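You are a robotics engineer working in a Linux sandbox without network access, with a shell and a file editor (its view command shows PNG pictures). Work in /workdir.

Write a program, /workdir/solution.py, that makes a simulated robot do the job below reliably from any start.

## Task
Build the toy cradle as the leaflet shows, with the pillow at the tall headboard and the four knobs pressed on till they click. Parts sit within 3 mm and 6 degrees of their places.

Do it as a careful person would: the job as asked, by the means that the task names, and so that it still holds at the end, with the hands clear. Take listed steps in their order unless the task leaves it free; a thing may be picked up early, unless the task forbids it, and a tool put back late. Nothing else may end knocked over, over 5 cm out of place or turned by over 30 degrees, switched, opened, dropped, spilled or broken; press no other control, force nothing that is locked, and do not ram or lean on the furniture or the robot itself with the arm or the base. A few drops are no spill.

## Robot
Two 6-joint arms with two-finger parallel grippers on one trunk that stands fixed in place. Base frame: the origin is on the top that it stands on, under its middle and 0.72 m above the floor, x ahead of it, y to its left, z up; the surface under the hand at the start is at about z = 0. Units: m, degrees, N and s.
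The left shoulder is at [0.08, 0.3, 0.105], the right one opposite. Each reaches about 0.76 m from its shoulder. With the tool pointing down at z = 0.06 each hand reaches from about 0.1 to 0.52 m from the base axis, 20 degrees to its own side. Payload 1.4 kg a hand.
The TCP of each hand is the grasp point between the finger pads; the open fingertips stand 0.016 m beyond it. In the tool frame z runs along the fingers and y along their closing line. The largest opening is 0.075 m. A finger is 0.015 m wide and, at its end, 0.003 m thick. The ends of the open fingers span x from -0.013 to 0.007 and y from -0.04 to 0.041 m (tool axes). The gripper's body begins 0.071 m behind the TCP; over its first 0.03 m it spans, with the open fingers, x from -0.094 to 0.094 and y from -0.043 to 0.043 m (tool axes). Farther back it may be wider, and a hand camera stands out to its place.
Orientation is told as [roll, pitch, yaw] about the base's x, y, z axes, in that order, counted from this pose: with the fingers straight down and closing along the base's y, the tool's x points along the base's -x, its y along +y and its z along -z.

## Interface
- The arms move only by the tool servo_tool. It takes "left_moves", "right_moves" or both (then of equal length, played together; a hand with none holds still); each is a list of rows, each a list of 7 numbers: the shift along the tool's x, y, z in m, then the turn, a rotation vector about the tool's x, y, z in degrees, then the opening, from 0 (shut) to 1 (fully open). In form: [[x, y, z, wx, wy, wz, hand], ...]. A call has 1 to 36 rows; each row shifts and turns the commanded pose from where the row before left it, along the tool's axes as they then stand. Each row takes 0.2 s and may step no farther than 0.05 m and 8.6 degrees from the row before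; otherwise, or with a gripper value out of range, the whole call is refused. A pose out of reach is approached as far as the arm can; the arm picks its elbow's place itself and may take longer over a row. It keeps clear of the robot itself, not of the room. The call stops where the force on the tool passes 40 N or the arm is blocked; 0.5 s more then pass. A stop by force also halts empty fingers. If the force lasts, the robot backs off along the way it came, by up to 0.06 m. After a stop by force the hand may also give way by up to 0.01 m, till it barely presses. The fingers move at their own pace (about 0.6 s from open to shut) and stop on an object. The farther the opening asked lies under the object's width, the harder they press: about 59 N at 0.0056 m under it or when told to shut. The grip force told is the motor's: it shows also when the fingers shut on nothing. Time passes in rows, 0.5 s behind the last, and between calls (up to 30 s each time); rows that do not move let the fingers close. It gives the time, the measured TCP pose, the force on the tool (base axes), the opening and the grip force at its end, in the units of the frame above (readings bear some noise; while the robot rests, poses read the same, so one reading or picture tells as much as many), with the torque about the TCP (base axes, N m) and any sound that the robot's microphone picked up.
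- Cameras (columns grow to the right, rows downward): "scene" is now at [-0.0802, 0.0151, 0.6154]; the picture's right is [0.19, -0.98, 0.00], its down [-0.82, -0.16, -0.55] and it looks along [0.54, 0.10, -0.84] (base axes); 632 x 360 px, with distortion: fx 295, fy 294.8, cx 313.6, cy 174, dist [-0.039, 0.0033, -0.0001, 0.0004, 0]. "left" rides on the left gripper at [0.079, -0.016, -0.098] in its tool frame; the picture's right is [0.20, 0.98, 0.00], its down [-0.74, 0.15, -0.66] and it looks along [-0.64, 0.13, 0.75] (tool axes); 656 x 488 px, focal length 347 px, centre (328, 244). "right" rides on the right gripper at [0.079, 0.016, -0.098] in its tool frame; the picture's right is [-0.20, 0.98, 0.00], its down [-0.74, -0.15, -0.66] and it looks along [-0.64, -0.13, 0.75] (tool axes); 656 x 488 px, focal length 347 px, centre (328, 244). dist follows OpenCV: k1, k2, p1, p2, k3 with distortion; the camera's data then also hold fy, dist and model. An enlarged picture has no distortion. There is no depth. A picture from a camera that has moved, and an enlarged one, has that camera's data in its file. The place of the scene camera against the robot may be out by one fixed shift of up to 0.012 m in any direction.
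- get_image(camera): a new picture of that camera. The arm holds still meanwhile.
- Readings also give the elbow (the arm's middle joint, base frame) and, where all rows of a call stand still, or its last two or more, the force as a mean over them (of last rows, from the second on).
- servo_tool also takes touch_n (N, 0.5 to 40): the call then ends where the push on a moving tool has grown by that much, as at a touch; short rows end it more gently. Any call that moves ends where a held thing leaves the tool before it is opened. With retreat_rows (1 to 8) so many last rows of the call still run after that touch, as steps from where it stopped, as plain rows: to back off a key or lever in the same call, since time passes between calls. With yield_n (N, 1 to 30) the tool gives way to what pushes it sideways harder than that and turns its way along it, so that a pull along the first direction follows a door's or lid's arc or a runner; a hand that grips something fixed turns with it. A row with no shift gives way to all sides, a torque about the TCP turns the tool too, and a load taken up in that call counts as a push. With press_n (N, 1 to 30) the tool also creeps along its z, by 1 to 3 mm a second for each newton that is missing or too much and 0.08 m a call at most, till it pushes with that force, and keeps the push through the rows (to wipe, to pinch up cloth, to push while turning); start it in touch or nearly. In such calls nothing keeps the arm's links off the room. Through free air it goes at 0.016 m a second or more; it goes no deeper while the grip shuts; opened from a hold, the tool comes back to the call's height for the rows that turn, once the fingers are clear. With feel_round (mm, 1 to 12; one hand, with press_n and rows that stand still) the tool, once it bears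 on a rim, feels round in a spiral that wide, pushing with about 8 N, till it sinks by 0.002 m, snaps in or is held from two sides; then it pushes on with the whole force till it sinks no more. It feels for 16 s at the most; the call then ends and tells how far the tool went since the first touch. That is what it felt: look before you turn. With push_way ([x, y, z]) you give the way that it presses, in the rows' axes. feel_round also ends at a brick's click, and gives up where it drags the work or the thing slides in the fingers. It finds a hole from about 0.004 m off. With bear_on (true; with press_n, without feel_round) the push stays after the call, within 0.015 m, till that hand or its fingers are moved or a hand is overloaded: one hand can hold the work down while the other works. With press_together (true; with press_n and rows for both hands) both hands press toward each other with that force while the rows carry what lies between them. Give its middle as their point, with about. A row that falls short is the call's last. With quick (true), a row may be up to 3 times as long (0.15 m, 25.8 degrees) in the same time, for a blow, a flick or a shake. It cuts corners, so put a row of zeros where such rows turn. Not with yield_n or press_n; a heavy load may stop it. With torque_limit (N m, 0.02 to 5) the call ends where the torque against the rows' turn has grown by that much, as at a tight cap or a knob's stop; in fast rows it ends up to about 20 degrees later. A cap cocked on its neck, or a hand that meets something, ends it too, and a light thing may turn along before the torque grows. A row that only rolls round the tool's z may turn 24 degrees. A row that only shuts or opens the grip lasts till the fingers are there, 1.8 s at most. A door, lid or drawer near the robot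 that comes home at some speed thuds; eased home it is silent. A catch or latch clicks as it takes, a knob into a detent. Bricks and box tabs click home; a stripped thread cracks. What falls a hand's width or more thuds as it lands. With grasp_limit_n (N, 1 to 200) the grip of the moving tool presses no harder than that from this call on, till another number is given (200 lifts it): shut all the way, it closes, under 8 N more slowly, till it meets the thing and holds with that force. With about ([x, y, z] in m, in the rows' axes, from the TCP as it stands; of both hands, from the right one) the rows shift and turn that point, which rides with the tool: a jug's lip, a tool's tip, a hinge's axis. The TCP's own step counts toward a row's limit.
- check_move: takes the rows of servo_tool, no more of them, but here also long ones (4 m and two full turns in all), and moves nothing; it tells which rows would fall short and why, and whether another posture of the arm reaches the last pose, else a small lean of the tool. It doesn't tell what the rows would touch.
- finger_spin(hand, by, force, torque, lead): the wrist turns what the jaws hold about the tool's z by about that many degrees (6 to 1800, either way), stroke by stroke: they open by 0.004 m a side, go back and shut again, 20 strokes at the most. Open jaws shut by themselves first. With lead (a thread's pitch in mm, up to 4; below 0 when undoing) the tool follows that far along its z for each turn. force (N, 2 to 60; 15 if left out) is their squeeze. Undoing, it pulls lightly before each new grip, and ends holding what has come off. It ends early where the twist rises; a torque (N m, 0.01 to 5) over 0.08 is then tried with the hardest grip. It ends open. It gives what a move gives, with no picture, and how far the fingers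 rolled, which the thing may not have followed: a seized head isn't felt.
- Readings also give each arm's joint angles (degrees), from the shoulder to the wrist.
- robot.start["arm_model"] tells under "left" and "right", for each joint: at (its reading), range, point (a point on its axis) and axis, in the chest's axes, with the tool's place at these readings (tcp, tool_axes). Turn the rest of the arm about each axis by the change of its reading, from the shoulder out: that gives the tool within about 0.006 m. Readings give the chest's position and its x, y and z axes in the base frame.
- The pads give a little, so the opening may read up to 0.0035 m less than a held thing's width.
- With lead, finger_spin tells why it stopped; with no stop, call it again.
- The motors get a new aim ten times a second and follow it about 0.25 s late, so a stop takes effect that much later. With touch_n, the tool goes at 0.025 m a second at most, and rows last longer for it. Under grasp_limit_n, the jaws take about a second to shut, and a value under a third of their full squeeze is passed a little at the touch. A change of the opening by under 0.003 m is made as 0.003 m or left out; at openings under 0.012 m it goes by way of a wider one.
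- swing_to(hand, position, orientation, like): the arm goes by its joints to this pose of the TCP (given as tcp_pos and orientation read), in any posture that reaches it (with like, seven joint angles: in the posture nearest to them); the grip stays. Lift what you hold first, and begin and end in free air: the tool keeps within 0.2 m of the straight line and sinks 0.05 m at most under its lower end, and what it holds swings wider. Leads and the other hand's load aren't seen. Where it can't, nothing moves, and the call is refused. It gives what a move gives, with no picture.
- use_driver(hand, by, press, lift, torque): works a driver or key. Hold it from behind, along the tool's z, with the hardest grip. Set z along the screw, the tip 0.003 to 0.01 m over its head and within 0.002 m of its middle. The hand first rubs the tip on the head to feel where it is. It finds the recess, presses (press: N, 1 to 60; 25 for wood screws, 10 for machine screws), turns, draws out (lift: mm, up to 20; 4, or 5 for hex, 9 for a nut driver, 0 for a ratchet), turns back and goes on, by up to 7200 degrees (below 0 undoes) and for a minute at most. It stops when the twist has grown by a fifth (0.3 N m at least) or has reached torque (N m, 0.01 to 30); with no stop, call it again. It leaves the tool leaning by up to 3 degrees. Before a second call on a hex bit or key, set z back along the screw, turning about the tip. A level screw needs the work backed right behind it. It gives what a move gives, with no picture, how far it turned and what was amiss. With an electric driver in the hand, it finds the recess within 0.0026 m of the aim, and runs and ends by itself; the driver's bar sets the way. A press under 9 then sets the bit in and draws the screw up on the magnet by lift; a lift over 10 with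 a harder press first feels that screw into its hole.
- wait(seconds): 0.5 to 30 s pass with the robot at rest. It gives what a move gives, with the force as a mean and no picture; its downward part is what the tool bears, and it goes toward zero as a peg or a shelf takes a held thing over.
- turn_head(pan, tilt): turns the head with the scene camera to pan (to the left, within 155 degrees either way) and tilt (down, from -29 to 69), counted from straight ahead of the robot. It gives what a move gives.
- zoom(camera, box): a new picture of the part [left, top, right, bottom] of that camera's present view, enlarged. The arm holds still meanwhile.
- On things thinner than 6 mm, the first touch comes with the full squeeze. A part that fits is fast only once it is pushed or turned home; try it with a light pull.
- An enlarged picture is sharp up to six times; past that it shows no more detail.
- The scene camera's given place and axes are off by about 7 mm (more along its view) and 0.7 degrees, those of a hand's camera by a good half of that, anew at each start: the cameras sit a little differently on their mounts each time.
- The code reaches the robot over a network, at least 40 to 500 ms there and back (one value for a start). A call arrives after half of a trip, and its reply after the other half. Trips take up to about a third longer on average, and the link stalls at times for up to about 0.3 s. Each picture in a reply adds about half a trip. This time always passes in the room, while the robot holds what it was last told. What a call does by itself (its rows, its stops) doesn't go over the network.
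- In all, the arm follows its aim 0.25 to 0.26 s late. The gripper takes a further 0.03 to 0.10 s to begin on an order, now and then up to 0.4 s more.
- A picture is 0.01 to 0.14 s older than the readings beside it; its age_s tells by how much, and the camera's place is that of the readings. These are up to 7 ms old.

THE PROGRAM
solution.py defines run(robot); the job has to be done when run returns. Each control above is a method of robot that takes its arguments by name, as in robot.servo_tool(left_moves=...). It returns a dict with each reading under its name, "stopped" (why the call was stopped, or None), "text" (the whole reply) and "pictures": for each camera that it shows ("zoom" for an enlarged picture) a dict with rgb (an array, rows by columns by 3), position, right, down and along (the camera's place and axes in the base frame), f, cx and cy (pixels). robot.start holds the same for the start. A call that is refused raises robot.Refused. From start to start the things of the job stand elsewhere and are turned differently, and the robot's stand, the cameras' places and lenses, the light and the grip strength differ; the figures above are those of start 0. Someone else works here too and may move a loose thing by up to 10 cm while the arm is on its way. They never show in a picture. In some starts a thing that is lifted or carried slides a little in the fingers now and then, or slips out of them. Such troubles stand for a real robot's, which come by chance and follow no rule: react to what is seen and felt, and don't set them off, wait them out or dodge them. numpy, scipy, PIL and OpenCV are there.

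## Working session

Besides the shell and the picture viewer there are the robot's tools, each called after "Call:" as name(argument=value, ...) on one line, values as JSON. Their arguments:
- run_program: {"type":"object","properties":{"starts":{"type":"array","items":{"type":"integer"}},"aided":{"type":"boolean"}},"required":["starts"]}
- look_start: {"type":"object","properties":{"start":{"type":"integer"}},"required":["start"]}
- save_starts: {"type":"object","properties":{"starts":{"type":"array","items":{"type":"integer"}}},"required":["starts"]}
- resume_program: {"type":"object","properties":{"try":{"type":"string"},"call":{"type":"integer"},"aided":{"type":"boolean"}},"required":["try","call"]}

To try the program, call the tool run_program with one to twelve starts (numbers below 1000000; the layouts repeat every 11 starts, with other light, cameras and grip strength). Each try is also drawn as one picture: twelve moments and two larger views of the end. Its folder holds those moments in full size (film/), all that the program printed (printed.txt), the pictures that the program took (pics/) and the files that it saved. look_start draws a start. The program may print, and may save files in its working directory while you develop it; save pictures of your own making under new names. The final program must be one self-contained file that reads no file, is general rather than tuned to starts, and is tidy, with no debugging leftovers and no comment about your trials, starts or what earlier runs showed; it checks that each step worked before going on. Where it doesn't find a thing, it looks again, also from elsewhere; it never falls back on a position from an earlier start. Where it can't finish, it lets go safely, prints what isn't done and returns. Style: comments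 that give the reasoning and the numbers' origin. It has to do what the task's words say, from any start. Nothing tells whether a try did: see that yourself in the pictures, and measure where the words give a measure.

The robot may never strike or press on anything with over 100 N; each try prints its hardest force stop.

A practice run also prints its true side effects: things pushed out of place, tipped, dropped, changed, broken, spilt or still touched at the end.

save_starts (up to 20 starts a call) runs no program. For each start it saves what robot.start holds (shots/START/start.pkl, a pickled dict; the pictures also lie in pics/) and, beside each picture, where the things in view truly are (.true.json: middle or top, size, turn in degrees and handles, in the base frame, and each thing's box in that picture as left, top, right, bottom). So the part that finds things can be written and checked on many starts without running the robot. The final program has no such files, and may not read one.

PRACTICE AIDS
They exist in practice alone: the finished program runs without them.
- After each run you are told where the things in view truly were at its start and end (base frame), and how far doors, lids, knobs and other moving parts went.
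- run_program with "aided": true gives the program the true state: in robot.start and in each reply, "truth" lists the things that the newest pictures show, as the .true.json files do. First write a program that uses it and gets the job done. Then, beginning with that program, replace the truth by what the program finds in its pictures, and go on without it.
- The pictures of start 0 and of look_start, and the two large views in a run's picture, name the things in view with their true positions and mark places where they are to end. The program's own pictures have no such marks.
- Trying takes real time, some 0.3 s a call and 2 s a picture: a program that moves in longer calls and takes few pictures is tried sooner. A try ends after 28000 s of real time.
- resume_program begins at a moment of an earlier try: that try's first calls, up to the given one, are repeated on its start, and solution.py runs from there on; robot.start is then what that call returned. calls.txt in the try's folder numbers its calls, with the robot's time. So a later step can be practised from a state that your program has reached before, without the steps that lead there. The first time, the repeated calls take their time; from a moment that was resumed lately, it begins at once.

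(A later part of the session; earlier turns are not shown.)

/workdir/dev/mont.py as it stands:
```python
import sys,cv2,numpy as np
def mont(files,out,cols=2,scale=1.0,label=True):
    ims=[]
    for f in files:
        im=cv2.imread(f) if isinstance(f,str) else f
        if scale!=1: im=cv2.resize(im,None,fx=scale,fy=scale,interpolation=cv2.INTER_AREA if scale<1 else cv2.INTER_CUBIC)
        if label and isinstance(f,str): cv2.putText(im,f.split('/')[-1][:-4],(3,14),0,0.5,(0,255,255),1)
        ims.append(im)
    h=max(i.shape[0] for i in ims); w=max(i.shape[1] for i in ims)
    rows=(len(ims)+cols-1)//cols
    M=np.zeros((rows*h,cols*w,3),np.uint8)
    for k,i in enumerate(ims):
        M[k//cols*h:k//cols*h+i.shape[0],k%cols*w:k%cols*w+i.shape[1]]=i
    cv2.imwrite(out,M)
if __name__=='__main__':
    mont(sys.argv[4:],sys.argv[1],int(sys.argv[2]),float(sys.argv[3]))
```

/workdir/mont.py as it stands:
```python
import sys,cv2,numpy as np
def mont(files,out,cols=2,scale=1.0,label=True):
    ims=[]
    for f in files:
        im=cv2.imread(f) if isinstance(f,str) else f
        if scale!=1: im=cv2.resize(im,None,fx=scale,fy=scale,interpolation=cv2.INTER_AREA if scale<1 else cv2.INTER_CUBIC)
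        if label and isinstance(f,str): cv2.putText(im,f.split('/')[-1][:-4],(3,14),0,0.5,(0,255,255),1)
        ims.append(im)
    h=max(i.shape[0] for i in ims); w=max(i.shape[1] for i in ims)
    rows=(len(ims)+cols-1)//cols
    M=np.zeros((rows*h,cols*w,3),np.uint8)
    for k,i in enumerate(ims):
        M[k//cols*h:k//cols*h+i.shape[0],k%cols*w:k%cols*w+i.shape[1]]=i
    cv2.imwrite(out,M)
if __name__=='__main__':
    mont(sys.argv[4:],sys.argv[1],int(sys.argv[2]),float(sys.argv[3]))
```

```bash
cd /workdir; sed -n '/PICK mattress/,$p' runs/026_start20/log.txt | grep -v "settle err\|sees floor" | cut -c1-150 | head -110
```

```text
 266 PICK mattress right cost 4.8 tilt 30 at [53.   0.  20.5] (614.7 -288.1 -0.1 yaw 83.7 lean 0.0)
 268       #160 right sees mattress n=196 sup 0.94 fill 1.00 sur 3.3 [-24.92   3.26  -3.2   -0.01   1.04  -2.77]
 272       #161 right sees mattress n=244 sup 0.83 fill 1.00 sur 2.8 [ 0.49  0.54  3.61 -0.23 -0.45  0.02]
 274       #162 right sees mattress n=254 sup 0.85 fill 1.00 sur 0.9 [ 0.37  0.28  0.03 -0.05 -0.06  0.07]
 274   home_in left 9.1 miss [0.69 0.3  0.73 0.3 ] n 1
 276   lower 9.1 went 9.1 F [-3.2  0.1  0.2]
 277   grasp w 25.8 off [ 0.63  0.   -0.36 -0.   -0.01 -0.  ]
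 279       #163 right sees mattress n=221 sup 0.47 fill 0.91 sur 1.6 [ 0.19  0.46 -1.25  0.03 -0.21 -0.2 ]
 279       #164 right sees mattress n=221 sup 0.67 fill 0.99 sur 3.4 +5 [ 1.69 -5.83 -4.78 -2.49 -2.17  2.25]
 279       #165 right sees mattress n=212 sup 0.73 fill 0.99 sur 3.7 +12 [ 3.74 -4.45 -4.01 -1.97 -1.78  1.79]
 279       #166 right sees mattress n=211 sup 0.75 fill 0.99 sur 2.6 +20 [ 4.   -4.26 -3.87 -2.   -1.74  1.74]
 280       #167 scene sees mattress n=43 sup 0.37 fill 0.96 sur 2.6 [ 2.08  1.41 -2.22  0.13 -0.11 -0.  ]
 280       #168 scene sees mattress n=57 sup 0.70 fill 1.00 sur 5.6 +5 [  4.42  -9.87 -10.14   3.67   1.    -1.18]
 280       #169 scene sees mattress n=56 sup 0.82 fill 0.99 sur 2.9 +12 [ -0.88 -22.69 -20.77   2.52   1.3   -1.54]
 280 SETDOWN mattress (262.0 -39.0 0.0 yaw 150.0 lean 0.0)
 286       #170 right sees mattress n=188 sup 0.40 fill 0.99 sur 4.5 [ 3.03  6.13  7.47  0.24 -0.21  0.63]
 286       #171 right sees mattress n=180 sup 0.44 fill 0.99 sur 2.7 +5 [-0.07 11.    4.71 12.2   1.   -0.85]
 286       #172 right sees mattress n=187 sup 0.41 fill 0.99 sur 3.2 +12 [ 7.24 12.36  5.09 13.39 -2.96  5.76]
 286       #173 right sees mattress n=188 sup 0.49 fill 1.00 sur 2.7 +20 [ 7.84 17.11  7.89 14.7  -2.38  4.85]
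 286       see -> 0.0 mattress
 287       #174 scene sees mattress n=7 sup 0.00 fill 0.00 sur 0.0 [-7.92 15.1   2.16 -0.34 -0.4  -0.15]
 287       see -> None mattress
 287 !! home_in Setback the mattress isn't seen in the hand 
 292       #175 right sees mattress n=187 sup 0.34 fill 0.94 sur 1.8 [ 0.43 -1.25 -0.8   0.25  0.59 -0.09]
 292       #176 right sees mattress n=183 sup 0.43 fill 0.96 sur 5.9 +5 [ 7.23  2.75 -0.53  5.89 -2.59  4.36]
 292       #177 right sees mattress n=180 sup 0.49 fill 0.98 sur 3.0 +12 [ 7.16  9.03  2.69  8.94 -3.21  5.6 ]
 292       #178 right sees mattress n=184 sup 0.52 fill 0.99 sur 2.5 +20 [ 7.88 16.28  6.68 11.68 -2.71  4.89]
 292       see -> 0.0 mattress
 293       #179 scene sees mattress n=66 sup 0.39 fill 0.88 sur 4.7 [-5.85 14.52  8.69 -0.78 -0.03 -0.39]
 293       #180 scene sees mattress n=51 sup 1.00 fill 1.00 sur 4.9 +5 [-5.31 28.61  9.97  0.09  0.66 -1.11]
 293 FIT mattress [ 0.  0. 36.]
 295       #182 right sees mattress n=223 sup 0.61 fill 0.89 sur 3.5 [ 0.82 -0.21  9.03 -0.11  0.28  0.84]
 295       #183 right sees mattress n=198 sup 0.47 fill 0.97 sur 3.5 +5 [ 0.07  3.21  0.83 19.78  1.46 -0.99]
 295       #184 right sees mattress n=138 sup 0.46 fill 0.99 sur 4.8 +12 [ 6.65 -3.89 -9.61 29.64 -3.01  5.58]
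 296       #186 scene sees mattress n=53 sup 0.25 fill 0.79 sur 3.6 [ 0.46  1.58  0.56 -0.3  -0.24  0.48]
 296       #187 scene sees mattress n=64 sup 0.83 fill 0.95 sur 2.4 +5 [-0.28  0.24 -7.77 -0.78  0.79  1.43]
 298       #189 right sees mattress n=230 sup 0.08 fill 0.82 sur 1.6 [-0.38  0.07  0.53  0.18  1.06 -0.05]
 298       #190 right sees mattress n=209 sup 0.43 fill 0.95 sur 4.3 +5 [ 2.96  8.04  3.43 21.66 -3.21  2.42]
 298       #191 right sees mattress n=181 sup 0.33 fill 0.99 sur 4.3 +12 [  5.99 -15.02 -11.35  15.21  -6.32   4.55]
 298       see -> 0.0 mattress
 299       #193 scene sees mattress n=90 sup 0.74 fill 0.98 sur 2.3 [-0.22  0.55  0.78  0.43  0.05 -0.51]
 299       #194 scene sees mattress n=90 sup 0.73 fill 0.99 sur 0.7 +5 [-0.28  0.71  1.49  0.59  0.46 -0.62]
 299       #195 scene sees mattress n=88 sup 0.73 fill 0.99 sur 0.4 +12 [-0.2   0.72  1.75  0.31  0.56 -0.62]
 303       #197 right sees mattress n=192 sup 0.07 fill 0.69 sur 3.0 [ 1.08  0.31  1.42  0.46 -0.28  0.01]
 303       #198 right sees mattress n=181 sup 0.66 fill 0.92 sur 2.1 +5 [ 0.31  2.03  8.35  7.83 -0.25  0.28]
 303       #199 right sees mattress n=165 sup 0.47 fill 0.94 sur 4.2 +12 [ 5.03 -1.56 -3.35 23.05 -4.64  7.93]
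 304       #201 scene sees mattress n=31 sup 0.39 fill 0.67 sur 1.8 [ 0.28  0.89  0.28 -0.07 -0.07  0.28]
 304       #202 scene sees mattress n=36 sup 0.89 fill 0.92 sur 2.0 +5 [ 0.29  1.52 -9.18 -0.06 -0.22 -0.72]
 304 !! home_in Setback the mattress has slid in the fingers 
 308       #203 right sees mattress n=218 sup 0.11 fill 0.82 sur 1.3 [-0.08  0.25  0.5   0.89  0.2  -0.12]
 308       #204 right sees mattress n=194 sup 0.48 fill 0.97 sur 2.6 +5 [-0.14  2.13  2.7  16.8   0.09  0.86]
 308       #205 right sees mattress n=135 sup 0.43 fill 0.99 sur 4.4 +12 [  4.96 -12.88  -7.48  20.89  -3.64   5.48]
 308       #206 right sees mattress n=136 sup 0.45 fill 0.99 sur 3.1 +20 [  5.29 -10.28  -6.32  21.79  -3.31   4.87]
 308       see -> 0.0 mattress
 309       #207 scene sees mattress n=139 sup 0.96 fill 0.96 sur 2.7 [-2.01  1.78  2.55  1.21  0.85 -1.49]
 309 FIT mattress [ 0.  0. 36.]
 311       #209 right sees mattress n=230 sup 0.09 fill 0.82 sur 0.9 [-0.19 -0.15 -0.38  0.23 -0.05  0.01]
 311       #210 right sees mattress n=186 sup 0.48 fill 0.97 sur 2.7 +5 [ 0.4   0.52  1.57 15.91 -0.05  1.37]
 311       #211 right sees mattress n=142 sup 0.41 fill 0.99 sur 4.7 +12 [  5.9  -16.35  -8.56  18.33  -4.3    7.32]
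 311       see -> 0.0 mattress
 312       #213 scene sees mattress n=65 sup 0.97 fill 0.97 sur 3.9 [ 0.11  1.61  1.06 -0.12  0.05  0.08]
 314       #215 right sees mattress n=230 sup 0.08 fill 0.83 sur 1.0 [-0.36 -0.01 -0.09  0.06  0.33 -0.11]
 314       #216 right sees mattress n=195 sup 0.32 fill 0.96 sur 3.3 +5 [ 1.22 -1.4   0.72 16.07 -1.47  0.45]
 314       #217 right sees mattress n=153 sup 0.35 fill 0.99 sur 4.5 +12 [  5.56 -16.54  -9.14  18.86  -4.25   7.02]
 314       see -> 0.0 mattress
 315       #219 scene sees mattress n=66 sup 0.95 fill 0.98 sur 2.3 [-0.    0.54  0.41 -0.05  0.03  0.05]
 319       #221 right sees mattress n=169 sup 0.08 fill 0.63 sur 2.2 [ 0.11 -0.37 -1.   -0.16 -0.68  0.22]
 319       #222 right sees mattress n=157 sup 0.36 fill 0.90 sur 2.5 +5 [ 0.46 10.59  5.54 18.45 -0.39  1.06]
 319       #223 right sees mattress n=143 sup 0.43 fill 0.92 sur 4.8 +12 [ 4.99 -0.64 -0.23 16.52 -4.19 10.12]
 319       see -> 0.0 mattress
 320       #225 scene sees mattress n=32 sup 0.94 fill 0.89 sur 2.9 [ 0.46  0.38 -0.14 -0.11  0.13  0.03]
 322       #227 right sees mattress n=181 sup 0.08 fill 0.65 sur 0.5 [-0.12 -0.02 -0.14  0.1   0.08 -0.05]
 322       #228 right sees mattress n=140 sup 0.51 fill 0.91 sur 2.6 +5 [-0.03 13.32  6.83 19.76  0.03  0.26]
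 322       #229 right sees mattress n=155 sup 0.50 fill 0.92 sur 4.5 +12 [ 4.62 -3.34 -1.71 16.86 -3.93  9.67]
 322       see -> 0.0 mattress
 323       #231 scene sees mattress n=35 sup 0.89 fill 0.94 sur 2.5 [ 0.35  0.27 -0.1  -0.1   0.06  0.07]
 323   home_in left 9.0 miss [-0.1   0.63 -0.1   0.65] n 2 hold [ 5.93  5.02  8.    1.1   7.19 -0.7 ]
 327   lower 9.0 went 11.0 F [-0.6 -0.7 -0.3]
 330       #233 right sees mattress n=66 sup 0.97 fill 0.98 sur 1.5 [-2.84  3.81 -0.01  0.01 -0.01 -0.38]
 331       #235 scene sees mattress n=61 sup 0.69 fill 0.97 sur 4.1 [-1.59 -0.46  0.    0.03 -0.14 -0.01]
 333       #237 scene sees mattress n=84 sup 0.68 fill 0.97 sur 2.3 [-0.47 -0.01  0.03  0.02  0.   -0.09]
 333   misfit 1.86 mattress [-4.49  3.34 -0.01  0.06 -0.13 -0.36]
 333 !! check_seat Setback the mattress doesn't sit right 
 343   home_in left 6.3 miss [ 0.68 -0.36] n 2
 346   lower 8.3 went 8.9 F [-2.4  1.5  0.4]
 346     press [-1.43  1.4  -8.  ] pinch [334.64  79.9   58.72] F [-2.4  1.5  0.4]
 350       #242 left sees mattress n=160 sup 0.95 fill 0.99 sur 1.6 [-4.89  2.47 -0.06  0.02 -0.08 -0.53]
 351       #244 scene sees mattress n=86 sup 0.76 fill 0.95 sur 1.4 [ 0.24  0.11 -0.03  0.01  0.06  0.05]
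 353       #246 scene sees mattress n=84 sup 0.70 fill 0.95 sur 0.8 [ 0.11  0.06 -0.02  0.01  0.01 -0.  ]
 353   misfit 1.77 mattress [-4.65  2.54 -0.05  0.03  0.01 -0.5 ]
 353 !! check_seat Setback the mattress doesn't sit right 
 361   home_in left 6.7 miss [0.75 0.3 ] n 1
 364   lower 8.7 went 8.4 F [-2.5  0.6  0.8]
 364     press [-1.61  1.18 -8.  ] pinch [335.35  80.49  59.57] F [-2.5  0.6  0.8]
 368       #250 left sees mattress n=156 sup 0.92 fill 0.99 sur 1.3 [-4.13  2.1  -0.01 -0.    0.03 -0.52]
 369       #252 scene sees mattress n=85 sup 0.74 fill 0.96 sur 1.5 [ 0.24  0.08 -0.04  0.    0.06  0.04]
 371       #254 scene sees mattress n=85 sup 0.69 fill 0.96 sur 0.8 [ 0.1   0.08 -0.03  0.    0.01  0.01]
 371   misfit 1.48 mattress [-3.89  2.16 -0.04  0.01  0.07 -0.49]
 371 !! check_seat Setback the mattress doesn't sit right 
 381   home_in left 8.3 miss [-0.46  0.43] n 2
 385   lower 10.3 went 10.3 F [-2.3  1.6  1.4]
 385     press [-1.6  1.2 -8. ] pinch [333.28  81.21  59.14] F [-2.3  1.6  1.4]
 389       #259 left sees mattress n=159 sup 0.89 fill 0.99 sur 1.3 [-3.75  1.95  0.01 -0.    0.08 -0.53]
 390       #261 scene sees mattress n=86 sup 0.74 fill 0.95 sur 1.5 [ 0.25  0.09 -0.04  0.    0.05  0.07]
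 392       #263 scene sees mattress n=84 sup 0.70 fill 0.95 sur 0.8 [ 0.08  0.08 -0.02  0.01  0.02  0.  ]
 392   misfit 1.35 mattress [-3.51  2.03 -0.03  0.01  0.1  -0.49]
 392 !! check_seat Setback the mattress doesn't sit right 
 404   home_in left 6.4 miss [0.52 0.85] n 3
 408   lower 8.4 went 8.1 F [-1.   1.8  1.1]
 408     press [-1.58  1.22 -8.  ] pinch [333.2   80.94  59.61] F [-1.   1.8  1.1]
```

```bash
cd /workdir && sed -n '/PICK headboard/,/SITS headboard/p' runs/026_start16/log.txt | grep -v "settle err" | cut -c1-150 | head -50; grep -n "rail doesn't" -B32 -A14 runs/026_start14/log.txt | grep -v "settle err" | cut -c1-150
```

```text
  19 PICK headboard right cost 8.3 tilt 30 at [  0. -45.  70.] (308.3 161.8 16.0 yaw 54.9 lean 0.0)
  22       #16 right sees holder n=43 sup 0.95 fill 1.00 sur 2.2 [-21.65  -5.22  -0.89   0.24   2.32  -0.37]
  26       #17 right sees holder n=457 sup 0.96 fill 0.92 sur 2.5 [-1.15  0.24 -0.18  0.9  -0.66  1.15]
  30       #18 right sees holder n=251 sup 0.94 fill 0.92 sur 0.8 [ 0.16  0.07  0.39 -0.04  0.14  0.03]
  30   home_in left 7.6 miss [ 0.52 -0.38  0.52 -0.37] n 1
  33   lower 7.6 went 8.6 F [-2.1 -2.2 -0.6]
  35 !! grasp Setback the fingers didn't close on the headboard 
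  38 PICK headboard right cost 7.9 tilt 30 at [ 0. 45. 70.] (308.6 158.3 16.0 yaw 54.9 lean 0.0)
  40       #19 right sees holder n=71 sup 0.97 fill 0.93 sur 0.9 [-1.14  1.24 -0.44  0.1   0.24  0.01]
  44       #20 right sees holder n=470 sup 0.93 fill 0.91 sur 1.2 [-0.28 -1.28  0.54  0.11 -0.2   0.14]
  48       #21 right sees holder n=254 sup 0.94 fill 0.91 sur 0.6 [ 0.11  0.36  0.06 -0.06  0.02 -0.  ]
  48   home_in left 6.7 miss [-0.43 -0.55 -0.43 -0.55] n 1
  51   lower 6.7 went 6.8 F [-2.1 -1.6 -0.3]
  52   grasp w 5.9 off [-0.04  0.    0.06 -0.    0.11  0.  ]
  54       #22 right sees headboard n=192 sup 0.83 fill 0.91 sur 0.8 [ 0.21 -0.04 -0.49 -0.06 -0.2   0.17]
  55       #23 scene sees headboard n=205 sup 0.95 fill 0.95 sur 0.9 [ 0.65 -1.01 -0.3  -0.06 -0.08 -0.26]
  55 FIT headboard [84.  0. 36.]
  57       #24 right sees floor n=97 sup 0.97 fill 0.99 sur 2.1 [ 0.14  8.72 -0.97  0.29 -0.32 -0.26]
  57       #25 right sees headboard n=132 sup 0.35 fill 0.94 sur 2.2 [-0.2  -0.19  0.15 -0.   -0.07  0.17]
  57       #26 right sees headboard n=139 sup 0.96 fill 0.95 sur 0.7 +5 [-4.31 -3.7  -2.38 -2.99  3.38  0.26]
  58       #27 scene sees floor n=225 sup 0.98 fill 1.00 sur 0.9 [ 0.01 -1.71  0.02 -0.    0.02  0.13]
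  58       #28 scene sees headboard n=202 sup 0.96 fill 0.94 sur 0.9 [-0.09  0.2  -0.51 -0.08 -0.14 -0.1 ]
  58 !! fit_in Setback the headboard has slid in the fingers 
  61       #29 right sees headboard n=142 sup 0.96 fill 0.95 sur 0.4 [-0.02  0.02  0.02  0.03  0.02  0.02]
  62       #30 scene sees headboard n=298 sup 0.93 fill 0.94 sur 1.0 [ 0.2  -0.43 -0.31 -0.04 -0.   -0.11]
  62 FIT headboard [84.  0. 36.]
  64       #31 right sees floor n=94 sup 0.97 fill 1.00 sur 0.5 [ 0.24  0.5  -0.15  0.02 -0.01 -0.03]
  64       #32 right sees headboard n=136 sup 0.97 fill 0.95 sur 0.4 [0.01 0.03 0.01 0.02 0.01 0.01]
  65       #33 scene sees floor n=221 sup 0.98 fill 1.00 sur 0.2 [ 0.02 -0.01  0.    0.    0.01  0.  ]
  65       #34 scene sees headboard n=191 sup 0.96 fill 0.94 sur 0.8 [-0.07  0.22 -0.32 -0.01 -0.07 -0.04]
  69       #35 right sees floor n=159 sup 1.00 fill 1.00 sur 0.8 [ 0.34 -0.73  0.21  0.    0.05  0.17]
  69       #36 right sees headboard n=148 sup 0.97 fill 0.93 sur 0.3 [-0.03  0.    0.    0.    0.    0.02]
  70       #37 scene sees floor n=256 sup 1.00 fill 1.00 sur 0.6 [ 0.07 -0.04  0.    0.    0.01 -0.  ]
  70       #38 scene sees headboard n=173 sup 0.95 fill 0.95 sur 1.5 [-0.27 -0.22 -0.03  0.06 -0.11  0.02]
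  72       #39 right sees floor n=162 sup 0.99 fill 1.00 sur 1.5 [-0.01  0.22  0.27 -0.02  0.11 -0.01]
  72       #40 right sees headboard n=153 sup 0.97 fill 0.94 sur 0.4 [-0.01  0.   -0.01 -0.    0.01  0.02]
  73       #41 scene sees floor n=256 sup 0.99 fill 1.00 sur 0.3 [ 0.02 -0.03  0.    0.   -0.   -0.  ]
  73       #42 scene sees headboard n=176 sup 0.94 fill 0.95 sur 0.7 [-0.08 -0.06 -0.05 -0.01 -0.03 -0.  ]
  75       #43 right sees floor n=160 sup 1.00 fill 1.00 sur 0.9 [ 0.12  0.02 -0.17  0.01  0.01  0.05]
  75       #44 right sees headboard n=149 sup 0.97 fill 0.94 sur 0.3 [-0.    0.01 -0.02 -0.    0.    0.01]
  76       #45 scene sees floor n=256 sup 1.00 fill 1.00 sur 0.4 [ 0.01 -0.03 -0.    0.   -0.   -0.  ]
  76       #46 scene sees headboard n=177 sup 0.93 fill 0.95 sur 1.2 [-0.15 -0.1  -0.04  0.01 -0.05 -0.01]
  78       #47 right sees floor n=161 sup 1.00 fill 1.00 sur 0.8 [-0.04  0.13  0.17 -0.03  0.04 -0.01]
  78       #48 right sees headboard n=152 sup 0.97 fill 0.94 sur 0.3 [-0.    0.01 -0.01 -0.    0.01  0.01]
  79       #49 scene sees floor n=256 sup 1.00 fill 1.00 sur 0.4 [ 0.01 -0.02 -0.    0.   -0.01 -0.  ]
  79       #50 scene sees headboard n=176 sup 0.94 fill 0.95 sur 0.9 [-0.1  -0.07 -0.06 -0.02 -0.03  0.02]
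  79   home_in left 8.2 miss [0.36 0.35 0.14 0.34] n 4 hold [-0.28  0.    0.43 -0.15  4.41 -0.25]
  81   lower 13.2 went 13.8 F [ 0.2  1.  -0.2]
  83   sink h -0.1 off [ 0.2   0.53 -0.14  0.25 -0.09 -0.02] F [-0.6  0.4  0.3]
  88       #51 right sees floor n=103 sup 1.00 fill 1.00 sur 0.3 [ 0.54  0.34 -0.31  0.07 -0.04 -0.07]
455- 370       #249 scene sees rail n=207 sup 0.99 fill 1.00 sur 0.8 [ 0.93  0.31  0.15 -0.02 -0.07 -0.02]
456- 370 FIT rail [  0. -45. 102.]
457- 372       #250 left sees floor n=436 sup 0.93 fill 0.97 sur 2.1 [-1.24 -1.92  0.91  0.04 -0.1   0.29]
458- 372       #251 left sees rail n=155 sup 0.97 fill 1.00 sur 0.6 [ 0.02 -0.03  0.01  0.06 -0.01 -0.03]
459- 373       #252 scene sees floor n=357 sup 0.82 fill 0.93 sur 0.9 [ 0.08 -0.04 -0.    0.   -0.01 -0.03]
460- 373       #253 scene sees rail n=0 sup 0.00 fill 0.00 sur 0.0 [0. 0. 0. 0. 0. 0.]
461- 373       see -> None rail
464- 377       #254 left sees floor n=429 sup 0.94 fill 0.97 sur 1.0 [ 0.67  0.53  0.58  0.02 -0.06  0.05]
465- 377       #255 left sees rail n=169 sup 0.99 fill 1.00 sur 0.7 [ 0.03 -0.02  0.    0.06 -0.03 -0.03]
466- 378       #256 scene sees floor n=382 sup 0.84 fill 0.93 sur 1.0 [ 0.03 -0.07  0.01  0.01 -0.01  0.01]
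467- 378       #257 scene sees rail n=3 sup 0.00 fill 0.00 sur 0.0 [0. 0. 0. 0. 0. 0.]
468- 378       see -> None rail
470- 380       #258 left sees floor n=420 sup 0.94 fill 0.97 sur 1.8 [ 0.48  0.29  0.03 -0.01  0.01 -0.13]
471- 380       #259 left sees rail n=165 sup 0.98 fill 1.00 sur 0.6 [ 0.   -0.02 -0.01  0.05 -0.01 -0.03]
472- 381       #260 scene sees floor n=381 sup 0.83 fill 0.93 sur 0.8 [ 0.02 -0.04  0.    0.01 -0.01  0.  ]
473- 381       #261 scene sees rail n=8 sup 0.12 fill 0.00 sur 0.1 [ 0.   -0.02  0.    0.   -0.   -0.  ]
474- 381       see -> None rail
475- 381   home_in left 6.7 miss [ 0.43 -0.15  0.33  0.22] n 2 hold [-0.5   0.03  0.06  0.23 -0.05 -0.08]
476- 383   lower 11.7 went 12.1 F [-0.1 -0.2  0.1]
477- 388   sink h 7.5 off [-3.61 -0.64 -6.5   0.96 -1.27 -0.26] F [-0.7  1.1  5.4]
478- 392       #262 left sees floor n=375 sup 0.93 fill 0.96 sur 0.7 [-0.89 -0.29  0.1  -0.15  0.02 -0.12]
479- 392       #263 left sees rail n=128 sup 0.98 fill 1.00 sur 3.6 [-0.76 -0.5   5.14 -1.57 -3.6  -0.24]
480- 393       #264 scene sees floor n=383 sup 0.83 fill 0.94 sur 1.4 [ 0.8   0.07 -0.01 -0.01 -0.01  0.25]
481- 393       #265 scene sees rail n=12 sup 1.00 fill 1.00 sur 1.5 [ 0.02 -0.36  0.06 -0.43 -0.11  0.08]
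482- 393       see -> None rail
483- 393   misfit 1.73 rail [-0.66 -0.47  5.13 -1.59 -3.56 -0.24]
484- 395       #266 scene sees floor n=453 sup 0.84 fill 0.94 sur 1.5 [ 0.02  0.17 -0.   -0.02 -0.01  0.01]
485- 395       #267 scene sees rail n=123 sup 1.00 fill 1.00 sur 2.8 [-0.25 -0.49  0.2  -1.66 -0.24 -0.01]
486- 395   misfit 1.81 rail [-0.83 -0.84  5.31 -3.26 -3.79 -0.29]
487: 395 !! check_seat Setback the rail doesn't sit right 
488- 397 PICK rail left cost 1.6 tilt 20 at [0.  0.  3.5] (247.3 166.7 107.3 yaw -165.7 lean 5.0)
489- 399       #268 left sees floor n=356 sup 0.94 fill 0.97 sur 1.7 [-0.02 -1.51  0.96 -0.22 -0.25 -0.15]
492- 403       #269 left sees floor n=250 sup 0.89 fill 0.95 sur 1.4 [-1.   -0.32  0.07  0.04 -0.03  0.19]
495- 407       #270 left sees floor n=496 sup 0.87 fill 0.95 sur 0.4 [0.14 0.   0.14 0.04 0.04 0.02]
496- 407   home_in left 5.0 miss [-0.75  0.48 -0.75  0.48] n 1
497- 408   lower 5.0 went 5.0 F [-0.5  0.7  0.1]
498- 409   grasp w 14.9 off [-0.65 -0.    0.17 -0.    0.02  0.  ]
499- 411       #271 left sees rail n=168 sup 1.00 fill 1.00 sur 1.5 [ 0.86  0.02  0.1   0.19  0.14 -0.15]
500- 412       #272 scene sees rail n=9 sup 1.00 fill 1.00 sur 0.5 [-0.4   0.    0.27  0.   -0.02 -0.  ]
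501- 412       see -> None rail
```

```bash
cd /workdir && python3 mont.py tmp/m.png 3 0.95 runs/026_start20/fits/{163,207,182,233,250,254}.jpg; grep -h "misfit.*mattress\|SITS mattress" runs/026_start*/log.txt runs/023_start2/log.txt | uniq | cut -c1-200
```

```text
 347   misfit 0.71 mattress [ 1.81  1.09 -0.06 -0.01 -0.2   0.13]
 347 SITS mattress floor (258.3 121.7 0.0 yaw -165.6 lean 0.0) TRUE [0.26, 0.126, 0.018] yaw -165.0 tilt 0 | TRUE [0.259, 0.125, 0.049] yaw 15.0 tilt 0
 321   misfit 0.71 mattress [ 2.    0.75 -0.03 -0.01 -0.    0.2 ]
 321 SITS mattress floor (358.9 82.3 0.0 yaw -173.3 lean 0.0) TRUE [0.361, 0.079, 0.018] yaw 6.0 tilt 0 | TRUE [0.36, 0.078, 0.049] yaw 6.0 tilt 0
 331   misfit 0.60 mattress [ 1.78 -0.31 -0.03 -0.04 -0.02  0.12]
 331 SITS mattress floor (410.1 -274.0 0.0 yaw -179.1 lean 0.0) TRUE [0.397, -0.28, 0.018] yaw 0.0 tilt 0 | TRUE [0.397, -0.28, 0.049] yaw 0.0 tilt 0
 333   misfit 1.86 mattress [-4.49  3.34 -0.01  0.06 -0.13 -0.36]
 353   misfit 1.77 mattress [-4.65  2.54 -0.05  0.03  0.01 -0.5 ]
 371   misfit 1.48 mattress [-3.89  2.16 -0.04  0.01  0.07 -0.49]
 392   misfit 1.35 mattress [-3.51  2.03 -0.03  0.01  0.1  -0.49]
 415   misfit 0.94 mattress [-2.37  1.55 -0.01  0.02  0.13 -0.5 ]
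 436   misfit 0.85 mattress [-2.12  1.44 -0.01  0.03  0.15 -0.51]
 312   misfit 7.67 mattress [ 10.8    5.57 -19.53   0.61  -4.13  -1.38]
 333   misfit 3.78 mattress [ 5.26  1.75 -9.88 -0.2  -0.54 -0.07]
 352   misfit 4.42 mattress [  6.31   2.26 -11.42   0.02  -0.41  -0.13]
 373   misfit 0.69 mattress [ 0.51 -0.73 -1.88 -0.27  0.61  0.26]
 373 SITS mattress floor (250.1 92.6 0.0 yaw -10.5 lean 0.0) TRUE [0.254, 0.09, 0.018] yaw 168.0 tilt 0 | TRUE [0.254, 0.089, 0.049] yaw 168.0 tilt 0
```

View /workdir/tmp/m.png

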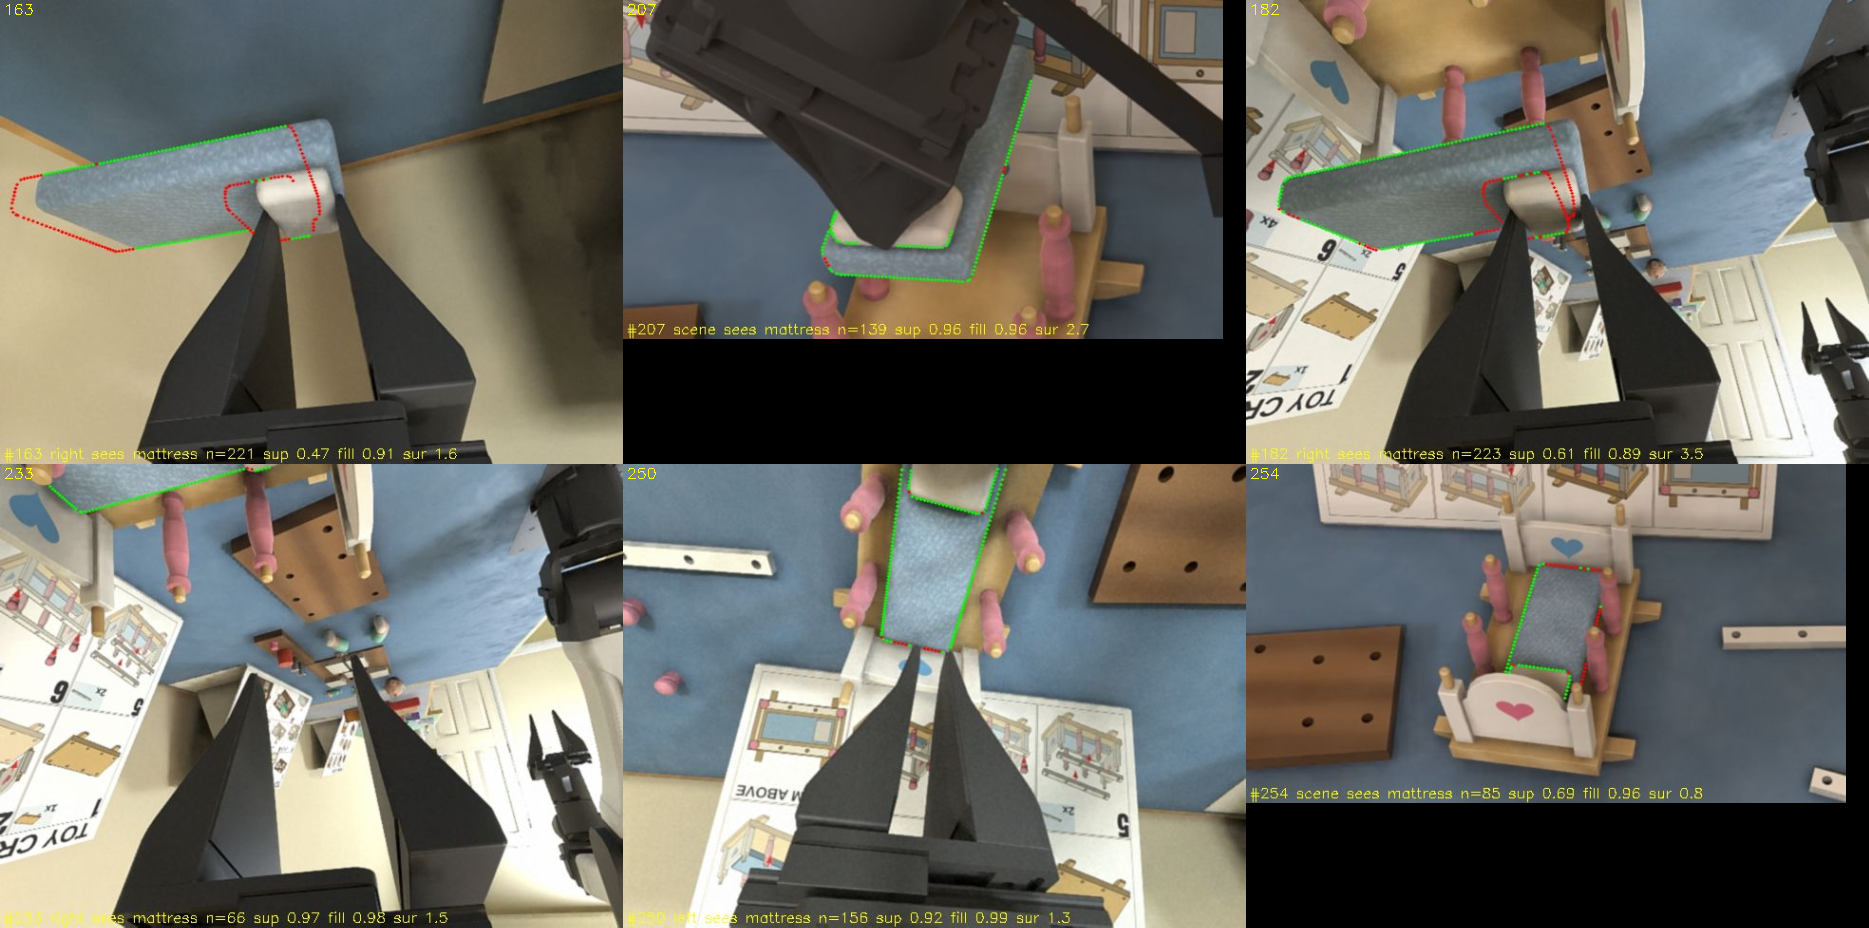

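```bash
cd /workdir && for s in 14 15 16; do grep -B9 "SITS mattress" runs/026_start$s/log.txt | grep "sees mattress\|home_in" | cut -c1-130; grep "home_in" runs/026_start$s/log.txt | awk -v a=$(grep "SITS mattress" runs/026_start$s/log.txt | awk '{print $1}') '$1<a{l=$0}END{print l}' | cut -c1-150; done; python3 mont.py tmp/m.png 3 0.9 runs/026_start16/fits/{018,021,026}.jpg runs/026_start14/fits/{259,263,267}.jpg; grep -n "Setback the fingers" -B6 runs/026_start16/log.txt | cut -c1-200; sed -n 33,37p runs/026_start16/calls.txt
```

```text
 343       #238 right sees mattress n=124 sup 1.00 fill 0.96 sur 0.8 [ 2.4   0.95 -0.09 -0.01 -0.02  0.05]
 344       #240 scene sees mattress n=0 sup 0.00 fill 0.00 sur 0.0 [0. 0. 0. 0. 0. 0.]
 347       #242 scene sees mattress n=72 sup 0.86 fill 0.98 sur 2.8 [-0.68  0.24 -0.04 -0.01 -0.21  0.08]
 336   home_in left 4.4 miss [ 0.28 -0.38  0.29 -0.4 ] n 6 hold [-0.6   0.05 -0.2  -0.02 -0.22  0.33]
 317       #192 right sees mattress n=119 sup 1.00 fill 0.96 sur 0.8 [ 2.14  0.69 -0.09 -0.01 -0.02  0.07]
 318       #194 scene sees mattress n=2 sup 0.00 fill 0.30 sur 0.0 [0. 0. 0. 0. 0. 0.]
 321       #196 scene sees mattress n=78 sup 0.96 fill 0.95 sur 0.8 [-0.18  0.09 -0.    0.    0.01  0.11]
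 310   home_in left 4.5 miss [-0.06 -0.73 -0.06 -0.77] n 1 hold [ 0.1   0.02  0.32 -0.13  0.03 -0.11]
 323   home_in left 7.5 miss [0.46 0.09 0.46 0.21] n 3 hold [-1.17 -0.02 -1.76  0.43 -0.32 -0.19]
 328       #198 right sees mattress n=125 sup 0.94 fill 0.95 sur 0.7 [ 1.84 -0.25 -0.07 -0.01 -0.05  0.06]
 329       #200 scene sees mattress n=59 sup 0.85 fill 0.92 sur 0.6 [-0.11 -0.06 -0.01 -0.01 -0.    0.06]
 331       #202 scene sees mattress n=59 sup 0.81 fill 0.93 sur 0.5 [ 0.01 -0.04 -0.02 -0.02  0.    0.02]
 323   home_in left 7.5 miss [0.46 0.09 0.46 0.21] n 3 hold [-1.17 -0.02 -1.76  0.43 -0.32 -0.19]
42-  26       #17 right sees holder n=457 sup 0.96 fill 0.92 sur 2.5 [-1.15  0.24 -0.18  0.9  -0.66  1.15]
43-  27     settle err [-0.01  0.54 -0.6   0.18  0.04 -0.05]
44-  29     settle err [-0.1   0.3  -0.71  0.47 -0.14  0.01]
45-  30       #18 right sees holder n=251 sup 0.94 fill 0.92 sur 0.8 [ 0.16  0.07  0.39 -0.04  0.14  0.03]
46-  30   home_in left 7.6 miss [ 0.52 -0.38  0.52 -0.37] n 1
47-  33   lower 7.6 went 8.6 F [-2.1 -2.2 -0.6]
48:  35 !! grasp Setback the fingers didn't close on the headboard 
33 82.3 s servo_tool
34 83.3 s servo_tool
35 84.7 s servo_tool
36 85.7 s servo_tool
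37 86.7 s servo_tool
```

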